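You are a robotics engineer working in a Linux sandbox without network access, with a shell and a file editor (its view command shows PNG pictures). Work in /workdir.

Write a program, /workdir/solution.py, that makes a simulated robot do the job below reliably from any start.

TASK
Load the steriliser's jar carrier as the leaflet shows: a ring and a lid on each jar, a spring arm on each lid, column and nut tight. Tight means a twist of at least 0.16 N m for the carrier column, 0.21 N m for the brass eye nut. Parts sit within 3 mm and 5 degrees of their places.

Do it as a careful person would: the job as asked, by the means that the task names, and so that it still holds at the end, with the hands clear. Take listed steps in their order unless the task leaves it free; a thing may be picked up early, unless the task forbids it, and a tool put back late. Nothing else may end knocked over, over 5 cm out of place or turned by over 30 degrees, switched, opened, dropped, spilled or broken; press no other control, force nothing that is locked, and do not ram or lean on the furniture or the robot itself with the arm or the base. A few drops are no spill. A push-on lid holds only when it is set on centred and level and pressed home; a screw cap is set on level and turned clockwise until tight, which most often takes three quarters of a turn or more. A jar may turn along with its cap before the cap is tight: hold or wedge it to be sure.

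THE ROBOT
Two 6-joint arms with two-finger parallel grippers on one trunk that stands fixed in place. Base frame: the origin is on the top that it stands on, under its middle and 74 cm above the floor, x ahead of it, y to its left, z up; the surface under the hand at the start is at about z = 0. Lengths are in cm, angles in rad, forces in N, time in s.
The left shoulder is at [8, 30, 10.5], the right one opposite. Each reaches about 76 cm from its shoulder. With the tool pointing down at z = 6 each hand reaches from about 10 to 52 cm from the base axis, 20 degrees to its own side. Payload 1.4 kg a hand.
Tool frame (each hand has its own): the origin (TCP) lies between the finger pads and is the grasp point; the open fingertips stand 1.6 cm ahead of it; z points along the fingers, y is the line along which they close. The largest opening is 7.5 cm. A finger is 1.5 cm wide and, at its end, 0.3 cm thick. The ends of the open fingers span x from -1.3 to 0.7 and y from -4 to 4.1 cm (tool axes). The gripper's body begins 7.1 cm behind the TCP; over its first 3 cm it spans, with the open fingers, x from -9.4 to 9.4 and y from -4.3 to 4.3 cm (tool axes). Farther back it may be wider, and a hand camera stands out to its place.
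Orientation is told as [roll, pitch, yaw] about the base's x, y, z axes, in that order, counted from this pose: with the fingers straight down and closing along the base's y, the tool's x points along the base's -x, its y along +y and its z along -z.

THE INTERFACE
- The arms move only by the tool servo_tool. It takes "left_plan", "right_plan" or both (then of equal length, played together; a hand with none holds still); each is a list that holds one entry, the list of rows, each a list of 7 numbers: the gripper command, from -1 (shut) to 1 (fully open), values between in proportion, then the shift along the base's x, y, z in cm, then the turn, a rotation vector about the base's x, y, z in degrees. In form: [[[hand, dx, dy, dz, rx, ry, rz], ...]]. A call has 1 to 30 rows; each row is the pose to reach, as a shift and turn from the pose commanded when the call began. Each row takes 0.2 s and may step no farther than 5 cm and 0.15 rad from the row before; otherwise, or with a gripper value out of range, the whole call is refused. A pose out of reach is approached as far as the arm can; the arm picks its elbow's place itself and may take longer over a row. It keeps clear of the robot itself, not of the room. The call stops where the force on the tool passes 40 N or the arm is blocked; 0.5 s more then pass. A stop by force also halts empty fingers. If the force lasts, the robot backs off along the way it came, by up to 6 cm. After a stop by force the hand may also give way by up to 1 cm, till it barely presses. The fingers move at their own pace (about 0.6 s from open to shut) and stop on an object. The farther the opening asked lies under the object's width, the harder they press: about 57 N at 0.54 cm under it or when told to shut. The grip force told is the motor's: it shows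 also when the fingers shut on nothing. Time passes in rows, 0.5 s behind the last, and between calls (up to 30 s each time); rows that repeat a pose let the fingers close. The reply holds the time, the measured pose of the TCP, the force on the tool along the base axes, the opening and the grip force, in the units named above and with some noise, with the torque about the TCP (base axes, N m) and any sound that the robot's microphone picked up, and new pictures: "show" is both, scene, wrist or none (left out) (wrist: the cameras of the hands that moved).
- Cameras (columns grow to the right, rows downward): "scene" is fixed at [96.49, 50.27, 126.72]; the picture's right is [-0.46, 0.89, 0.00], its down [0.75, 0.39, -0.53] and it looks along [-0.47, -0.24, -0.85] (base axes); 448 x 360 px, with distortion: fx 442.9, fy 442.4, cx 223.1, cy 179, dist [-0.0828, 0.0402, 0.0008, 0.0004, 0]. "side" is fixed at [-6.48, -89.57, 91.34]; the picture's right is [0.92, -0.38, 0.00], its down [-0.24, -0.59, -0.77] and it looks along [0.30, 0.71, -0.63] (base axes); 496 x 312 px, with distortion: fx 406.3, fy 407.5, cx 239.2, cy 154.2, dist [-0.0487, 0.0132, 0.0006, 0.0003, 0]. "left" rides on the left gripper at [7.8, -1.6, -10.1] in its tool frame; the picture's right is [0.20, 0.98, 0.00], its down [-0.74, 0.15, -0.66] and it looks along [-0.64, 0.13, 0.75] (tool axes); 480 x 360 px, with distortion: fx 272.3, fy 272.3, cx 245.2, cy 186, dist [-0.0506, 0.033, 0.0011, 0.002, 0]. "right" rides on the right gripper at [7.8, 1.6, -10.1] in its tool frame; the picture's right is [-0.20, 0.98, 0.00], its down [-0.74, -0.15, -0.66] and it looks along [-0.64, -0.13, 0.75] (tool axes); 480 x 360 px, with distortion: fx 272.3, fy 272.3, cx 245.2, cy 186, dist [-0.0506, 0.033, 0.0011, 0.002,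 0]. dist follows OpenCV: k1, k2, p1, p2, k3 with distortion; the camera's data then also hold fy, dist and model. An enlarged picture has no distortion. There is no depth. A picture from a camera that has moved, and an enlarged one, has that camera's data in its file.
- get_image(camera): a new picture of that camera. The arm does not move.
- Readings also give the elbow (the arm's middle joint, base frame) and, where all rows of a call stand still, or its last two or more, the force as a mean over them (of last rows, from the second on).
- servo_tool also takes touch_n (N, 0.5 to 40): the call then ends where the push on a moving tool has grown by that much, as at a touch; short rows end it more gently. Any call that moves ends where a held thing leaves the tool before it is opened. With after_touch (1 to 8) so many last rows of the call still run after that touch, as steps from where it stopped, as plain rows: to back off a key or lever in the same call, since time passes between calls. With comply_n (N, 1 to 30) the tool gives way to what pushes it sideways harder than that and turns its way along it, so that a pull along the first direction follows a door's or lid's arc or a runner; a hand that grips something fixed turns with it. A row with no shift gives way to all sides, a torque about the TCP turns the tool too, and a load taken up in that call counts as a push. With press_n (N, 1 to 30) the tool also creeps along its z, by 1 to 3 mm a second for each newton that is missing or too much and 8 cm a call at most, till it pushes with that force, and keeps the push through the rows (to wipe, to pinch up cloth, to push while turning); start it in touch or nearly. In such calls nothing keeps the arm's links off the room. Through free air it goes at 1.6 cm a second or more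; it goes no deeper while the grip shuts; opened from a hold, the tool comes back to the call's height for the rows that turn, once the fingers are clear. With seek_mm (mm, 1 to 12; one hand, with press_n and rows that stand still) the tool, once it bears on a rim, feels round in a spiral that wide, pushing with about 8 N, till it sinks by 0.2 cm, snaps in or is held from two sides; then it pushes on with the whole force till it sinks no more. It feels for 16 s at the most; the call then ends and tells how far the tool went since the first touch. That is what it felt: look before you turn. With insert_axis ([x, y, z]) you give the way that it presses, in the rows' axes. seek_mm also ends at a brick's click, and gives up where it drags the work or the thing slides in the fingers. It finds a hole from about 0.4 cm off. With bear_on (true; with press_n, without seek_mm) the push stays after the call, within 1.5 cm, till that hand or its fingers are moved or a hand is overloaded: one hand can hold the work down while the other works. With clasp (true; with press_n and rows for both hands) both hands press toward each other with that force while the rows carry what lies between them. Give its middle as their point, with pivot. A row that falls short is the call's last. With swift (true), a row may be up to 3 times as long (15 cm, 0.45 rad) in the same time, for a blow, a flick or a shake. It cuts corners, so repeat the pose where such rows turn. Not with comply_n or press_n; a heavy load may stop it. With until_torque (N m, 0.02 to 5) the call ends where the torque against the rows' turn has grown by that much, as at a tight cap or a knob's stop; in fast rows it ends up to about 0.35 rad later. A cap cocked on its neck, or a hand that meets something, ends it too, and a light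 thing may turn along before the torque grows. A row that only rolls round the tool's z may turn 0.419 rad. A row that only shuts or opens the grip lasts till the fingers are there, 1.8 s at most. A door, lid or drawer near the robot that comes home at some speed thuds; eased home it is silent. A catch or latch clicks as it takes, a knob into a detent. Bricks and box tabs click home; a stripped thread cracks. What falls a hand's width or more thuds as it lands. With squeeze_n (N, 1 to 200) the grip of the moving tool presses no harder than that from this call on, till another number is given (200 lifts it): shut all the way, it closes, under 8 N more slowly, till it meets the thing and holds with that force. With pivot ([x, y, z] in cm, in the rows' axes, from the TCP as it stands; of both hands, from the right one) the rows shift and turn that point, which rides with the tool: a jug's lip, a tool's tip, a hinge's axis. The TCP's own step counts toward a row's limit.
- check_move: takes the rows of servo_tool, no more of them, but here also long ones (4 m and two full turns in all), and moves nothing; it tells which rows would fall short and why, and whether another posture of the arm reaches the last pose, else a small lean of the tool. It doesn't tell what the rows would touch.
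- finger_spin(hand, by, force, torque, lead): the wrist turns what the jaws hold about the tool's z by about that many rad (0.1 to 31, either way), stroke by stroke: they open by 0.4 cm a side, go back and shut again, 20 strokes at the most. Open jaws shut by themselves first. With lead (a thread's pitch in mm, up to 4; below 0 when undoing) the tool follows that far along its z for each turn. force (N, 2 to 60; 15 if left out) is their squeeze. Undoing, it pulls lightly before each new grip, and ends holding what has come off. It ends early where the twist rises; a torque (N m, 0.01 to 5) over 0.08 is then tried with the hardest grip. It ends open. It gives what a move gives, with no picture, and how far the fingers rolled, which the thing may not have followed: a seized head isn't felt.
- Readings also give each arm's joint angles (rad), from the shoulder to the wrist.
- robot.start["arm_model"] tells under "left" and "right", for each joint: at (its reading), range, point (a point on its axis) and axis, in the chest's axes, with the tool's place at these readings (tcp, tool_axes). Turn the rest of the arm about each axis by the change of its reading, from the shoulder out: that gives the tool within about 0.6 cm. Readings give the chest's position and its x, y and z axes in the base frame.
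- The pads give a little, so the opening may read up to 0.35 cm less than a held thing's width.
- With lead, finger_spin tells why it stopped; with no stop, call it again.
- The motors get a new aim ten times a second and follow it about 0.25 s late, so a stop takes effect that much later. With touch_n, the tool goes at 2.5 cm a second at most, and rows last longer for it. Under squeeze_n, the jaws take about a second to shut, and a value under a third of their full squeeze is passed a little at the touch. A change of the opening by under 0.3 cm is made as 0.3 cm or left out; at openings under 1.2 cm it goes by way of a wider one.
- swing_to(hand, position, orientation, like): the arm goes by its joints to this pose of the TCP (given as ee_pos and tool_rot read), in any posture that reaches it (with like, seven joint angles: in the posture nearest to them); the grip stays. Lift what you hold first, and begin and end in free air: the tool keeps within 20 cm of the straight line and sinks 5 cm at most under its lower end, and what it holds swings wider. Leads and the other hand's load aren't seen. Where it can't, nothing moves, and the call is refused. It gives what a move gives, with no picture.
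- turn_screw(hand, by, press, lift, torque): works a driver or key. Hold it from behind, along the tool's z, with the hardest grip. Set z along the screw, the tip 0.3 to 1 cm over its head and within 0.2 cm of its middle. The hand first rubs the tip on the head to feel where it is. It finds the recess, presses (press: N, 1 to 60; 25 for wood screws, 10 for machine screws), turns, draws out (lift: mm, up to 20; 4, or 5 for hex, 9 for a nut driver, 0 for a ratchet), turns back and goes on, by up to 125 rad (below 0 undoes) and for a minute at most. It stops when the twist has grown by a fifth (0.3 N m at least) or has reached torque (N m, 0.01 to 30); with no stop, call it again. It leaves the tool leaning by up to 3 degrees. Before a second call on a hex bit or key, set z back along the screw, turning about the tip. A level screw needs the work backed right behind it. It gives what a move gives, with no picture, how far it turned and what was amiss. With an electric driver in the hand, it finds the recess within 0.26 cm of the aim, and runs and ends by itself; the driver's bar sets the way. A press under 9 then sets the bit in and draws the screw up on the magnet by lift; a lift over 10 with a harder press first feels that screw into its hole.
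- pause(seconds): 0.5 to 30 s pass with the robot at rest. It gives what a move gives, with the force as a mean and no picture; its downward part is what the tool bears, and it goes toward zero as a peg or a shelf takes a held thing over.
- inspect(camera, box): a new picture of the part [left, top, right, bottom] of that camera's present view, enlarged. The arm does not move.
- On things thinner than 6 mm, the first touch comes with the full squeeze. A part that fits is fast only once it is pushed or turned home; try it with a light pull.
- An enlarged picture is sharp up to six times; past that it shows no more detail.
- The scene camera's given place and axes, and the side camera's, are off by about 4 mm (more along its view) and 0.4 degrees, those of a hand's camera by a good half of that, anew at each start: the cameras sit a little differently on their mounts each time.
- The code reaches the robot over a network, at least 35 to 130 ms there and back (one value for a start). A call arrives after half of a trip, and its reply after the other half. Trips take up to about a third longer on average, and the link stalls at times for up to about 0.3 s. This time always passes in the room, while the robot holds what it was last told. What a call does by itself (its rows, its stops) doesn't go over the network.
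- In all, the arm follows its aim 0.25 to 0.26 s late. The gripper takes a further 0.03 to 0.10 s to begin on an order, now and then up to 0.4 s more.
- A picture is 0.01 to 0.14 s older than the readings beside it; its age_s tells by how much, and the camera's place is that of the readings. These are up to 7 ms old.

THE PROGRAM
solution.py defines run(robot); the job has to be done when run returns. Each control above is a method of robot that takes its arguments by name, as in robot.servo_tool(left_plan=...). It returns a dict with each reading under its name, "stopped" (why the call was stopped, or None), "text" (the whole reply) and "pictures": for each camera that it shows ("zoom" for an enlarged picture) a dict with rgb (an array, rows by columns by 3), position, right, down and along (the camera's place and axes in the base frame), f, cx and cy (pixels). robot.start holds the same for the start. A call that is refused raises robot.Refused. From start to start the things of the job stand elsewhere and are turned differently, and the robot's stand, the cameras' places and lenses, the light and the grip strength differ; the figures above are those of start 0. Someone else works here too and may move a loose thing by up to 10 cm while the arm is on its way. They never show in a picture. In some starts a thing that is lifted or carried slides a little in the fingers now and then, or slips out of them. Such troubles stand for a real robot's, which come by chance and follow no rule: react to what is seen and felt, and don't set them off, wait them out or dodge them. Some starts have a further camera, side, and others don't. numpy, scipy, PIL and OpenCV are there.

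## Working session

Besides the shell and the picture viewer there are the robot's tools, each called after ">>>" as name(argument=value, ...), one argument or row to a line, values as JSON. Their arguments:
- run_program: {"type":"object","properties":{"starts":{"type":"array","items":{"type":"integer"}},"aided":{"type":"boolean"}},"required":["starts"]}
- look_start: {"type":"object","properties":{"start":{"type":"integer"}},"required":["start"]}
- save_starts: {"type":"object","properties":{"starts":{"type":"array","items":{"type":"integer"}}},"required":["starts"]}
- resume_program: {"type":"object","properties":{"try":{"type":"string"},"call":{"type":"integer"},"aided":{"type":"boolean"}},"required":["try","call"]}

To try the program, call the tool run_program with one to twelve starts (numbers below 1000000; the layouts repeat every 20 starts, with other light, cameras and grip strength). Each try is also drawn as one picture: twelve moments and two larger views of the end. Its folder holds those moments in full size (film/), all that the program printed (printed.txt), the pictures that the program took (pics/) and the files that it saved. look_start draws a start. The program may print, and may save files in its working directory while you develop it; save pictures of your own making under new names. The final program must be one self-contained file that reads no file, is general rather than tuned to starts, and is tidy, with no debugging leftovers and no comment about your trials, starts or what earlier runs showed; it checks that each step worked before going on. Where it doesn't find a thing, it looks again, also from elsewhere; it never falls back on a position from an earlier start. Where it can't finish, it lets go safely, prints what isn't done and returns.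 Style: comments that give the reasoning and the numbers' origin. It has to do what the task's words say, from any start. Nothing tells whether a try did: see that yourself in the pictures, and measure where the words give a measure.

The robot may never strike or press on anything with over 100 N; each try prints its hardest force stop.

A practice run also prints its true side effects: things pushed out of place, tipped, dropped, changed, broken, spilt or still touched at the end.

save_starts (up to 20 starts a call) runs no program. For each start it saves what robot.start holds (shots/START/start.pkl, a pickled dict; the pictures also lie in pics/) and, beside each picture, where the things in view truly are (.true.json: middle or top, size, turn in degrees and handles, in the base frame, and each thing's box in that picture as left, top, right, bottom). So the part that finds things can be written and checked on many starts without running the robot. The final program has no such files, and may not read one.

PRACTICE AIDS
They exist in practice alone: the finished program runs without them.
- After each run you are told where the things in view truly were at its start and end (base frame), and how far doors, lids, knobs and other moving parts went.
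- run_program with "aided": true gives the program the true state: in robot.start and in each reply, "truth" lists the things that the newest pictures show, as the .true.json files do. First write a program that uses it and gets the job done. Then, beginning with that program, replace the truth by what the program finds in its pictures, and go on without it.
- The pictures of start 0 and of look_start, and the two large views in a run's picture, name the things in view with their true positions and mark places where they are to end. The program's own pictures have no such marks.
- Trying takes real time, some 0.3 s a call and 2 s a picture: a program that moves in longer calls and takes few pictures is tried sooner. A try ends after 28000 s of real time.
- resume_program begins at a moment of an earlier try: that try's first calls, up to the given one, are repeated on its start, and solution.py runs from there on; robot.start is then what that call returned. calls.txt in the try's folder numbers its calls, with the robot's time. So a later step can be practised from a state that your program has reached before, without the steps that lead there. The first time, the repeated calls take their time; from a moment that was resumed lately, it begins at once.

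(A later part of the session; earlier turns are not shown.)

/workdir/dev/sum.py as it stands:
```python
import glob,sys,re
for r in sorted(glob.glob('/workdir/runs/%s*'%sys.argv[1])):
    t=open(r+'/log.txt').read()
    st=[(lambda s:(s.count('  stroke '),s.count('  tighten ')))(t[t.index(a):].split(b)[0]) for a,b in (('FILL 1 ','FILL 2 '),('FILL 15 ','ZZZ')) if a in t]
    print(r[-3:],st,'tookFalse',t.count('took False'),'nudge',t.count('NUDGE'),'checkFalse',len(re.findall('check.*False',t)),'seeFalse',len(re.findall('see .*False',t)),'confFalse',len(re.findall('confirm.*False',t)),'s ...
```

```bash
cd /workdir; python3 dev/sum.py 067; ls runs | tail -15; wc -l src/*.py
```

```text
188 [(7, 1)] tookFalse 22 nudge 0 checkFalse 0 seeFalse 0 confFalse 0 survey 1 cal 2 guard 0 stops 0 ['take Lost the ring is not where it was', 'follow Lost the ring is not where it was', 'follow Lost the ring is not where it was', 'follow Lost the ring is not where it was', 'take Lost the ring is not where it was']
189 [(7, 1), (8, 2)] tookFalse 2 nudge 1 checkFalse 1 seeFalse 0 confFalse 0 survey 1 cal 2 guard 5 stops 0 ['follow Lost the ring is not where it was']
190 [(7, 1), (8, 4)] tookFalse 0 nudge 0 checkFalse 0 seeFalse 0 confFalse 0 survey 1 cal 2 guard 0 stops 0 ['follow Lost the lid is not where it was', 'lower Failed the lid did not go down into its place']
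191 [(7, 1), (9, 2)] tookFalse 0 nudge 1 checkFalse 1 seeFalse 0 confFalse 0 survey 1 cal 2 guard 0 stops 0 ['follow Lost the lid is not where it was']
192 [(7, 1), (7, 3)] tookFalse 0 nudge 2 checkFalse 2 seeFalse 1 confFalse 0 survey 1 cal 2 guard 0 stops 0 ['take Lost the lid is not where it was']
193 [(7, 1), (9, 3)] tookFalse 0 nudge 0 checkFalse 0 seeFalse 0 confFalse 0 survey 1 cal 2 guard 0 stops 0 []
194 [(7, 1), (9, 2)] tookFalse 1 nudge 0 checkFalse 0 seeFalse 0 confFalse 0 survey 1 cal 3 guard 0 stops 0 ['observe_seat Lost the carrier base is not where it was']
195 [(6, 1), (8, 3)] tookFalse 0 nudge 0 checkFalse 0 seeFalse 1 confFalse 0 survey 1 cal 2 guard 0 stops 0 ['take Lost the lid is not where it was']
196 [(7, 1), (0, 0)] tookFalse 0 nudge 0 checkFalse 0 seeFalse 0 confFalse 0 survey 1 cal 2 guard 0 stops 0 ['set_down Failed there is no place to set the eye nut down', 'set_down Failed there is no place to set the eye nut down', 'set_down Failed there is no place to set the eye nut down', 'set_down Failed there is no place to set the eye nut down', 'set_down Failed there is no place to set the eye nut down']
197 [(7, 1), (7, 6)] tookFalse 0 nudge 0 checkFalse 0 seeFalse 0 confFalse 0 survey 1 cal 2 guard 0 stops 0 []
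198 [(6, 1), (8, 3)] tookFalse 1 nudge 0 checkFalse 0 seeFalse 1 confFalse 0 survey 1 cal 2 guard 0 stops 0 ['take Lost the jar is not where it was']
199 [(6, 1), (9, 2)] tookFalse 0 nudge 0 checkFalse 0 seeFalse 0 confFalse 0 survey 1 cal 2 guard 0 stops 0 []
064_start210
065_start210
066_start210
067_start188
067_start189
067_start190
067_start191
067_start192
067_start193
067_start194
067_start195
067_start196
067_start197
067_start198
067_start199
   189 src/a_geo.py
   329 src/b_arm.py
    94 src/c_plate.py
    36 src/d_calibrate.py
   413 src/e_parts.py
   143 src/f_fit.py
   151 src/g_room.py
   148 src/i_find.py
   305 src/j_scout.py
   501 src/k_job.py
    24 src/l_run.py
  2333 total
```

```bash
cd /workdir; cat src/k_job.py
```

```text
# ---------------------------------------------------------------- the job

# Where to aim next (cm) when a part has come down on the rim; a stud catches within about 1 mm.
FEELERS = [np.zeros(3)] * 2 + [size * heading(angle * DEG) for size, angles in
                               ((0.1, (0, 180, 90, 270)), (0.17, (45, 225, 135, 315))) for angle in angles]
# The twist (N m) that the joints' friction can feign, with a margin: at rest, where the aims lie
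# in the middle of their friction bands, and on the move, where the last joint's 0.15 and the others' add.
FEIGNED_TWIST = 0.14, 0.38
WIDE = 3.0  # how much wider than a screwed part the fingers open: on their way back they stray by up to 1 cm


class Job(Scout):
    """Loads the carrier in the leaflet's order. The plate lies out of the right arm's reach,
    so the left hand puts everything on, and the right one brings what is too far for it."""

    def __init__(self, robot):
        super().__init__(robot)
        self.missed = []  # the tool's poses at which the fingers have missed a part

    # -- planning

    def best_goal(self, arm, part, grip, goals, rise, slack=0.0):
        """Of the poses that goals(grip) offers for a part, the least awkward one, with its cost."""
        poses, costs = goals(grip)
        costs = costs + self.room.awkwardness(arm, poses @ grip, part, part.width + 1.2, rise, slack)
        return (costs.min(), poses[costs.argmin()]) if len(poses) else (np.inf, None)

    def best_grip(self, arm, part, goals, rise=2.5):
        """The grip with which an arm can best take a part to one of the goals, with its cost."""
        best = np.inf, None
        if not part.grips():
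            return best
        costs, grips = map(np.array, zip(*part.grips()))
        tools = part.pose @ grips
        costs += self.room.awkwardness(arm, tools, part, part.width + part.spare)
        costs += self.random.uniform(0, 0.1, len(costs))
        for missed in self.missed:
            costs += 2 * (norm(place_all(tools, HAND[:, :3]) - place(missed, HAND[:, :3])).max(1) < 6)
        for i in np.argsort(costs):
            if costs[i] >= best[0] - 0.2:
                break
            cost = costs[i] + self.best_goal(arm, part, grips[i], goals, rise)[0]
            best = (cost, grips[i]) if cost < best[0] else best
        return best

    def spots(self, arm, part, size):
        """Clear, level places for a part that suit both this arm and the left one, with their costs."""
        ground = self.room.ground
        points = ground.points[::3, ::3].reshape(-1, 3)
        points = points + np.outer(ground.height(points), Z)
        gaps = np.min([-ground.at(ground.to_clear, points), np.abs(ground.at(ground.to_mat, points))]
                      + [other.distance(points + 0.5 * Z) - 1.5 for other in self.room.parts if other is not part], 0)
        own, left = (norm(flat(points - each.foot)) for each in (arm, self.left))
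        # The arms work best 25 to 38 cm from their feet, and away from the robot's pole.
        drawbacks = np.array([left - 38, own - 42, 25 - left, 25 - own, 22 - norm(points), size + 4 - gaps])
        # The mats have pegs of their own colour, which the map doesn't show.
        costs = np.maximum(drawbacks, 0).sum(0) / 4 + norm(points - part.middle) / 40 + 1.5 * (points[:, 2] > 0)
        chosen = []
        for i in np.argsort(costs):
            if gaps[i] > size + 1 and left[i] < 46 and all(norm(points[i] - points[j]) > 4 for j in chosen):
                chosen.append(i)
                if len(chosen) == 14:
                    break
        return points[chosen], costs[chosen]

    def standing_goals(self, arm, part):
        points, costs = self.spots(arm, part, part.radius)
        totter = part.totter if part.lies else 0.0
        poses = np.array([frame(point) @ spin for point in points + Z * part.base * np.sin(totter)
                          for spin in spins(24)])

        def goals(grip):
            # Whatever tilt the part makes good by itself keeps the hand that much farther from the table.
            tilt = frame(rotation=rot(unit(cross(grip[:3, 2], -Z)) * totter))
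            return poses.reshape(-1, 4, 4) @ tilt, np.repeat(costs, 24)
        return goals

    def lying_goals(self, arm, part):
        """Ways to lay a part on its side so that one of the hands can then stand it up."""
        points, costs = self.spots(arm, part, max(part.radius, part.height / 2))
        way = heading(bearing(part.axis))
        level = along(part.pose, way, part.radius * Z - way * part.height / 2)
        poses = np.array([frame(point) @ spin @ level for point in points for spin in spins(24)]).reshape(-1, 4, 4)
        # Grips at 45 to 50 degrees to its axis serve both lying and standing.
        grips = [grip for cost, grip in type(part)(level).grips() if cost == 0 and 0.62 < -grip[2, 2] < 0.73]
        then = np.min([self.room.awkwardness(each, poses @ grip, part, part.width + part.spare)
                       for each in self.arms for grip in grips], 0)
        good, any_side = np.isfinite(then), part.upside_down

        def goals(grip):
            # It keeps the side that it lies on; from upside down, it comes to lie where the fingers point.
            roll = any_side * (bearing(-Z @ level[:3, :3]) - bearing(grip[:3, 2]))
            return poses[good] @ frame(rotation=rot(Z * roll)), (np.repeat(costs, 24) + 2 * then)[good]
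        return goals

    # -- taking and leaving

    def approach(self, arm, part, tool):
        """Bring the open fingers round a part, looking on the way; tells whether they have got there.

        The robot's own guard may hold the hand back, or a finger may come down on something."""
        arm.line(tool(part.clear), step=1)
        arm.settle(tool(part.clear), within=0.2, tries=2)
        if norm(arm.tip - tool(part.clear)[:3, 3]) > 1:
            return False
        self.observe(arm, part, 0.2, 0.04)
        arm.line(tool(0.7), step=0.5)
        sink = 0.0
        for _ in range(4):
            # Friction leaves a stretched arm millimetres high or low; aiming lower presses with a few newtons at most.
            arm.edge_to(shifted(tool(0), -sink * Z), free=False)
            off = arm.tip - tool(0)[:3, 3]
            if norm(off) > 1.5 or (norm(flat(off)) < 0.2 and -0.3 < off[2] < 0.13):  # a little too deep does no harm
                break
            sink = np.clip(sink + 0.7 * (off[2] - np.clip(off[2], -0.25, 0.05)), -0.5, 0.6)
        return norm(off) < 0.9

    def take(self, arm, part, grip):
        """Take a part with this grip, unless a look from near by, or an obstacle, calls for another."""
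        self.make_way(arm)
        opening, planned = part.width + part.spare, part.pose
        arm.open_to(opening)
        # A fit may spin a part about its axis, which is nothing to the fingers.
        tool = lambda back: drawn_back(along(planned, part.axis, part.pose[:3, 3]) @ grip, back)
        if not self.gets_to(arm, *(tool(back) for back in (6, 4.5, part.clear))):
            return self.missed.append(tool(0))
        self.examine(arm, part)
        if (between(part.axis, planned[:3, 2]) > 20 * DEG
                or np.isinf(self.room.awkwardness(arm, tool(0)[None], part, opening, slack=0.15)[0])):
            return
        if not self.approach(arm, part, tool):
            self.withdraw(arm, opening)
            return self.missed.append(tool(0))
        arm.open_to(0, 3, squeeze_n=part.squeeze)
        # The pads give 0.35 cm; a ring's wall has to be told from its faces, though.
        tolerance = 0.3 if isinstance(part, Ring) and not part.lies else 0.6
        if arm.width < EMPTY or abs(arm.width - part.width) > tolerance:
            self.missed.append(tool(0))
            self.withdraw(arm, opening)
            raise Lost(part)
        arm.held, arm.hold = part, part.gripped(inverse(arm.pose) @ part.pose, grip)
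        self.lift(arm)
        self.observe_held(arm)

    def lift(self, arm):
        """Lift the part just taken by 2.3 cm, or on till it is out of the nook that it lay in."""
        inward, goal = unit(flat(arm.foot - arm.tip)), arm.pose
        for rise in np.arange(2.3, TALLEST + 1):
            # At the end of its reach the arm can only lift a part by drawing it in as well.
            lifts = (shifted(arm.pose, rise * Z + way * inward) for way in (0, 0.7, 1.5))
            goal = next((lift for lift in lifts if arm.straight([lift]) is not None), goal)
            if self.room.clearance(arm, [goal], arm.balls, arm.held)[0] > 0.6:
                break
        arm.line(goal, step=0.6)

    def withdraw(self, arm, width):
        """Open, and leave along the fingers; where that is too high for the arm, partly to the side."""
        arm.follow([arm.q], free=False)
        arm.open_to(width, 3)
        for back, aside in ((4, 0), (3, 0), (2, 3), (2, -3), (1, 3), (1, -3)):
            lifted = drawn_back(arm.pose, back, 0.5)
            path = arm.straight([lifted, lifted @ frame(-aside * X)], 0.8)
            if path is not None:
                arm.follow(path, free=False)
                return

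    def release(self, arm):
        part = arm.let_go()
        self.withdraw(arm, part.width + min(part.spare - 0.5, 1.4))
        return part

    def set_down(self, arm, goals):
        part = arm.held
        tool = lambda height: shifted(goal, Z * height) @ inverse(arm.hold)
        for _ in range(3):
            # The part never sits in the fingers just as planned, which may cost the last of the room.
            hold, (cost, goal) = arm.hold, self.best_goal(arm, part, inverse(arm.hold), goals, 2.5, slack=1.2)
            if not np.isfinite(cost):
                raise Failed(f"there is no place to set the {part.name} down")
            self.go(arm, tool(2.4), tool(1.5))
            self.observe_held(arm)
            if alike(hold, arm.hold):
                break
        arm.line(tool(0.7), step=0.5)
        arm.edge_to(tool(0.3), twist=2.0, free=False)
        arm.line(tool(-0.1), step=0.15, free=False, push=(0, 1))
        part.pose = arm.pose @ arm.hold
        # The mats' pegs and bars are a centimetre high.
        if self.room.ground.height(part.middle) and part.middle[2] - type(part)(goal).middle[2] > 0.7:
            self.room.parts.append(Holder(part))
            arm.line(tool(2.4), step=0.5, free=False)
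            raise Failed(f"something lies where the {part.name} was to be set down")
        self.release(arm)
        if not part.lies:
            part.pose = along(part.pose, Z, flat(goal[:3, 3]) + Z * self.room.ground.height(goal[:3, 3]))
        self.examine(arm, part)

    def bring(self, part):
        """Stand a part where the left hand can take it well, or lay it so that it can be stood up."""
        for make_goals in (self.standing_goals, self.lying_goals)[:1 + bool(part.lies and part.waists)]:
            options = [(arm, make_goals(arm, part)) for arm in self.arms]
            (cost, grip), arm, goals = min(((self.best_grip(arm, part, goals), arm, goals) for arm, goals in options),
                                           key=lambda option: option[0][0])
            if np.isfinite(cost):
                self.take(arm, part, grip)
                if arm.held:
                    self.set_down(arm, goals)
                return True
        return False

    # -- putting on

    def line_up(self, arm, seat):
        """Hold the part just over its seat and look at both, until neither turns out to be elsewhere."""
        height = 1.4 if seat.kind is Ring else seat.rim + 1.2
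        aside = frame(-1.6 * X * isinstance(seat.under, Stud))  # straight over the stud, the part would hide it
        near = lambda grip, poses: (poses, norm(poses[:, :3, 0] - (arm.pose @ arm.hold)[:3, 0])
                                    * (norm(flat(arm.tip - seat.pose[:3, 3])) < 4))
        for _ in range(4):
            cost, goal = self.best_goal(arm, arm.held, inverse(arm.hold), lambda grip: near(grip, seat.poses(grip)),
                                        height, slack=0.2)
            if not np.isfinite(cost):
                break
            tool, before = shifted(goal, Z * height) @ inverse(arm.hold) @ aside, (seat.pose, arm.hold)
            if norm(tool[:3, 3] - arm.tip) > 1 or norm(rotvec(tool @ inverse(arm.pose))) > 0.15:
                self.go(arm, shifted(tool, 0.6 * Z), tool)
            arm.line(tool, step=0.4)
            self.observe_seat(arm, seat)
            if self.observe_held(arm) and all(map(alike, before, (seat.pose, arm.hold))):
                return
        raise Failed(f"the {seat.kind.name} could not be lined up with its place")

    def lower(self, arm, seat):
        """Lower the held part into its seat. It creeps, since the joints stick and slip by a millimetre or two."""
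        part = arm.held
        for feeler in FEELERS:
            self.line_up(arm, seat)
            home, foot = seat.home(arm.pose @ arm.hold), arm.hold[:3, 3]
            tool = lambda height: shifted(home, feeler + Z * height) @ inverse(arm.hold)
            height = lambda: place(arm.pose, foot)[2] - home[2, 3]
            for above in (1.0, 0.7, 0.4, 0.2, 0.05)[not isinstance(seat.under, Stud):]:
                arm.edge_to(tool(seat.rim + above), foot, part.twist, free=above > 0.3)
            arm.edge_to(tool(seat.rim - 0.5), foot, part.twist, free=False, push=(0, 1))
            if height() < seat.rim - 0.15:
                arm.line(shifted(arm.pose, Z * (part.thread - 0.05 - height())), step=0.25, free=False, push=(0, 1.5))
                if height() < part.thread + min(0.35, seat.rim / 2):
                    return
            arm.line(shifted(arm.pose, Z * (seat.rim + 1.2 - height())), step=0.4, free=False)
        self.empty_hands()
        if seat.kind is Lid:
            # A lid looks almost the same upside down, but then it cannot go over the neck.
            part.pose = frame(flat(part.middle) + Z * self.room.ground.height(part.middle)) @ end_for_end(part.height)
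        raise Failed(f"the {part.name} did not go down into its place")

    def hook(self, arm, seat):
        """Dip the ring's free side round the neck and draw it against it, which centres it for its short fall."""
        self.line_up(arm, seat)
        grip = inverse(arm.hold)
        pinch = unit(flat(place(grip, 1.1 * Z)))
        direction = bearing((arm.pose @ arm.hold)[:3, :3] @ pinch)
        for gap, above in ((0.3, 1.1), (0.3, 0.7), (0.2, 0.4), (0.1, 0.25), (-0.05, 0.2), (-0.2, 0.2)):
            arm.edge_to(seat.hooked(grip, direction, gap, above) @ grip, place(arm.hold, -Ring.hole * pinch), 1.5,
                        free=gap > 0.15)

    def nudge(self, seat, ring):
        """Push a ring that hangs askew on the neck from its low side until the finger meets the jar.

        The ring then touches the neck there, so its high side is free to drop."""
        arm = self.left
        self.make_way(arm)
        low = unit(flat(seat.off(ring) + Ring.radius * ring.axis))
        # The fingers stand as round a lid, but reach half a centimetre below the shoulder.
        beside = Lid(frame(seat.pose[:3, 3] - 0.7 * Z + flat(seat.off(ring)) / 2))
        ways = list(itertools.product((90, -90), (0, 12, -12, 24, -24), (0, 15, -15, 30, -30)))
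        tools = np.array([beside.pose @ beside.grip(bearing(low) + (side + turn) * DEG, lean * DEG)
                          for side, turn, lean in ways])
        costs = self.room.awkwardness(arm, tools, ring, OPENING) + np.abs(ways) @ [0, 0.05, 0.02]
        if np.isinf(costs.min()):
            raise Failed("the hand cannot get at a ring that hangs askew")
        tool = tools[costs.argmin()]
        arm.open_to(OPENING)
        self.go(arm, *(drawn_back(tool, back) for back in (4, 2.5)))
        arm.line(tool, step=0.6, free=False)
        tool = shifted(tool, -flat(seat.off(ring)) / 2)
        arm.line(tool, step=0.3, free=False)
        arm.open_to(Jar.width + 1.2, 2)
        inward = -tool[:3, 1] * np.sign(tool[:3, 1] @ low)
        for way in (0.4, 0.65, 0.8, 0):
            arm.edge_to(shifted(tool, way * inward), free=False)
        self.withdraw(arm, OPENING)
        ring.pose = seat.home(ring.pose)
        self.check(seat, ring)

    # -- screwing

    def stroke(self, arm, seat):
        """Tool poses, 10 degrees apart, along the longest clockwise turn that the hand can make round a part."""
        part, runs = seat.part, []
        for lean in (0, 10, 20):
            tools = shifted(seat.pose, Z * part.thread / 2) @ spins(36)[::-1] @ part.grip(0, lean * DEG)
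            # The wrist's last joint cannot turn right round, so the circle is cut where it is farthest out.
            tools = np.roll(tools, -np.abs(arm.postures(tools)[:, 5]).argmax(), 0)
            gaps = self.room.clearance(arm, tools, hand_balls(part.width + WIDE), part)
            good = (arm.leeway(tools) > 0.15) & (gaps > 0)
            runs += [tools[list(run)] for ok, run in itertools.groupby(range(36), lambda i: good[i]) if ok]
            run = max(runs, key=len, default=[])
            if len(run) >= 8:
                return run[max(len(run) - 18, 0) // 2:][:18]
        raise Failed(f"the hand has no room to turn the {part.name}")

    def screw(self, seat):
        """Turn the part that sits on its thread clockwise, stroke by stroke, until it is tight."""
        arm, part, seated = self.left, seat.part, False
        opening = part.width + WIDE
        self.make_way(arm)
        arm.open_to(opening)
        first = self.stroke(arm, seat)[0]
        self.go(arm, *(drawn_back(first, back) for back in (4.5, 3.3, 2)))
        arm.line(drawn_back(first, part.clear), step=0.5)
        arm.settle(drawn_back(first, part.clear), within=0.2, tries=2)
        for strokes in range(20):
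            before = self.plate.pose
            self.observe_plate(arm)
            seated = seated or self.turned_along(before)
            tools = self.stroke(arm, seat)
            arm.line(tools[0], step=0.5)
            if norm(arm.tip - tools[0][:3, 3]) > 1.5:
                self.withdraw(arm, opening)
                raise Failed(f"the fingers did not get round the {part.name}")
            arm.settle(tools[0], within=0.08)
            # At 15 N the fingers slip at about 0.2 N m, which spares the thread on its four turns down.
            # That much can hide in the joints' friction, so after these the grip grows firmer.
            arm.open_to(0, 3, squeeze_n=50 if seated else 15 if strokes < 8 else 28)
            if abs(arm.width - part.width) > 0.55:
                self.withdraw(arm, opening)
                self.search(self.plate)
                self.loaded.remove(part)
                seat.part = None
                raise Lost(part)
            if seated and self.tighten(arm, part):
                self.withdraw(arm, opening)
                return
            seated = seated or self.run_down(arm, tools)
            arm.follow([arm.q], free=False)
            arm.open_to(opening, 2)
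            arm.line(*tools[norm(tools[:, :3, 0] - arm.pose[:3, 0]).argmin()::-1], step=2.6)
        raise Failed(f"the {part.name} did not come tight")

    def turned_along(self, before):
        return rotvec(self.plate.pose @ inverse(before))[2] < -3 * DEG

    @staticmethod
    def run_down(arm, tools):
        """One stroke; tells whether the part has met its seat. Running freely it takes under 0.1 N m.

        The light plate tends to turn along from then on, so the hand bears down and goes 20 degrees at a time."""
        push = 4
        for i in range(1, len(tools), 2):
            arm.line(*tools[i:i + 2], step=2.0, free=False, push=(push * (i > 1), push))
            if arm.torque[2] > 0.16:
                return True
        return False

    def tighten(self, arm, part):
        """Turn on in steps of 8 degrees; tells whether the twist has surely passed what is asked.

        The column comes to a hard stop, which shows as a sudden twist. The nut bends the spring and so
        tightens gradually, which shows in the readings at rest. The hand bears down meanwhile:
        the plate then turns along only at some 0.6 N m, which is tight as well."""
        push, start, stops, firm = 15, self.plate.pose, 0, 0
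        for _ in range(8):
            arm.follow([arm.q] * 3, free=False, push=(0, push))
            goal = turned(arm.pose, rot(-Z * 8 * DEG), self.plate.middle)
            limit = part.tight + FEIGNED_TWIST[1] - arm.torque[2]
            arm.line(goal, step=0.25, free=False, push=(push, push), until_torque=float(max(limit, 0.2)))
            stops += "torque" in str(arm.reply["stopped"])
            firm += arm.torque[2] > part.tight + FEIGNED_TWIST[0]
            self.observe_plate(arm)
            if stops == 2 or stops + firm >= 3 or self.turned_along(start):
                return True
        return False

    # -- the steps

    def loose(self, kind):
        """The parts of a kind that are not on yet, the nearest first."""
        parts = [part for part in self.room.parts if isinstance(part, kind) and part not in self.loaded]
        return sorted(parts, key=lambda part: norm(flat(part.middle - self.left.foot)))

    def check(self, seat, part):
        """Look whether a part sits in its seat; if so, it goes with the plate from now on."""
        self.observe_plate(self.left)
        self.examine(self.left, part)
        if seat.holds(part):
            part.pose = seat.home(part.pose)
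            seat.part = part
            self.loaded.append(part)

    def pick(self, seat):
        """Take a part for a seat with the left hand, or else bring one to where that can be done."""
        arm = self.left
        if self.room.unknown or not self.loose(seat.kind):
            self.survey()
        # One that has come down on the carrier is in the way of the others, most of all on this very seat.
        parts = self.loose(seat.kind)
        parts.sort(key=lambda part: norm(flat(part.middle - self.plate.middle)) > Plate.radius)
        parts = [part for part in parts if norm(flat(seat.off(part))) < 4] or parts
        for part in parts:
            if seat.holds(part):
                self.look_down(arm, part)
                return self.check(seat, part)
            if seat.kind is Ring and not part.lies and norm(flat(seat.off(part))) < 1.1:
                return self.nudge(seat, part)
            if not part.lies:
                cost, grip = self.best_grip(arm, part, lambda grip: (seat.poses(grip), 0.0), seat.rim + 1.2)
                if cost < 5:
                    return self.take(arm, part, grip)
        # If none can be got at, a neighbour has to make room.
        neighbours = sorted((other for other in self.loose(KINDS) if other not in parts
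                             and any(part.distance(other.middle) < other.radius + 6 for part in parts)),
                            key=lambda other: parts[0].distance(other.middle) - other.radius)
        if not any(self.bring(part) for part in parts + neighbours):
            self.room.daring += 0.7
            raise Failed(f"no hand can get the {seat.kind.name} to its place")

    def put(self, seat):
        (self.hook if seat.kind is Ring else self.lower)(self.left, seat)
        part = self.release(self.left)
        part.pose = seat.home(part.pose)
        self.check(seat, part)

    def fill(self, seat):
        """Go on from whatever state a mishap leaves, until the seat has its part."""
        failures, mishap, self.missed, self.room.daring = 0, None, [], 0.0
        for _ in range(30):
            try:
                if mishap is not None:
                    self.recover(mishap)
                    mishap = None
                if seat.part is not None:
                    if seat.part.thread:
                        self.screw(seat)
                    return seat.part
                (self.put if isinstance(self.left.held, seat.kind) else self.pick)(seat)
            except Failed as failure:
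                mishap, failures = failure, failures + (not isinstance(failure, Lost))
                if failures > 5:
                    raise
        raise Failed(f"the {seat.kind.name} could not be put on")

    def recover(self, mishap):
        print(mishap)
        before = self.plate.pose
        if isinstance(mishap, Lost):
            self.search(mishap.part)
        # A plate that is found where it was had only been hidden, which another grip may mend.
        if not isinstance(mishap, Lost) or (mishap.part is self.plate and alike(before, self.plate.pose)):
            self.empty_hands()

    def empty_hands(self):
        for arm in self.arms:
            if arm.held:
                self.set_down(arm, self.standing_goals(arm, arm.held))
            elif arm.grip == -1:  # it may still be shut on a part that it was screwing
                self.withdraw(arm, arm.width + WIDE)

    def still_holds(self, seat):
        """Look at a lid or the spring again. Their edges agree by about 0.45, the carrier's clutter by 0.2."""
        arm, part = self.left, seat.part
        self.look_down(arm, part)
        self.observe_plate(arm)
        pose, score = fit_edges(seat.kind, part.pose, [arm.look(part.surround)], [0.3] * 3 + [0.02, 0.02, 0.1])
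        return score > 0.3 and seat.holds(seat.kind(pose))

    def load(self):
        """The heights are the parts' own, stacked: plate, jar's shoulder, ring, lid, spring's hub."""
        plate = self.plate
        shoulder = PLATE_TOP + Jar.shoulder
        lid_top = shoulder + Ring.height + Lid.height
        stud_top = PLATE_TOP + Column.height
        self.room.parts += [Holder(part) for part in self.loose((Ring, Spring))]
        self.fill(Seat(plate, Column, PLATE_TOP * Z, Plate.height - PLATE_TOP))
        # The far cups come first: the hand leans in from the arm's side.
        cups = sorted(Plate.cups, key=lambda cup: -norm(flat(place(plate.pose, cup) - self.left.foot)))
        seats = [Seat(plate, Jar, cup, Plate.height - PLATE_TOP) for cup in cups]
        tops = [self.fill(seat) for seat in seats]
        for kind, height in ((Ring, shoulder), (Lid, shoulder + Ring.height)):
            seats = [Seat(plate, kind, flat(cup) + Z * height, PLATE_TOP + Jar.height - height, top)
                     for cup, top in zip(cups, tops)]
            tops = [self.fill(seat) for seat in seats]
        stud = Stud(plate.pose @ frame((stud_top - Stud.height) * Z))
        self.loaded.append(stud)
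        for kind, height in ((Spring, lid_top), (Nut, lid_top + Spring.height)):
            seats.append(Seat(plate, kind, Z * height, stud_top - height, stud))
            self.fill(seats[-1])
        # A jar may have been knocked since it got its lid, and the nut may have dragged the spring round.
        for seat in seats[:-1]:
            if not any(self.still_holds(seat) for _ in range(3)):
                raise Failed(f"a {seat.kind.name} is no longer seen in its place")
```

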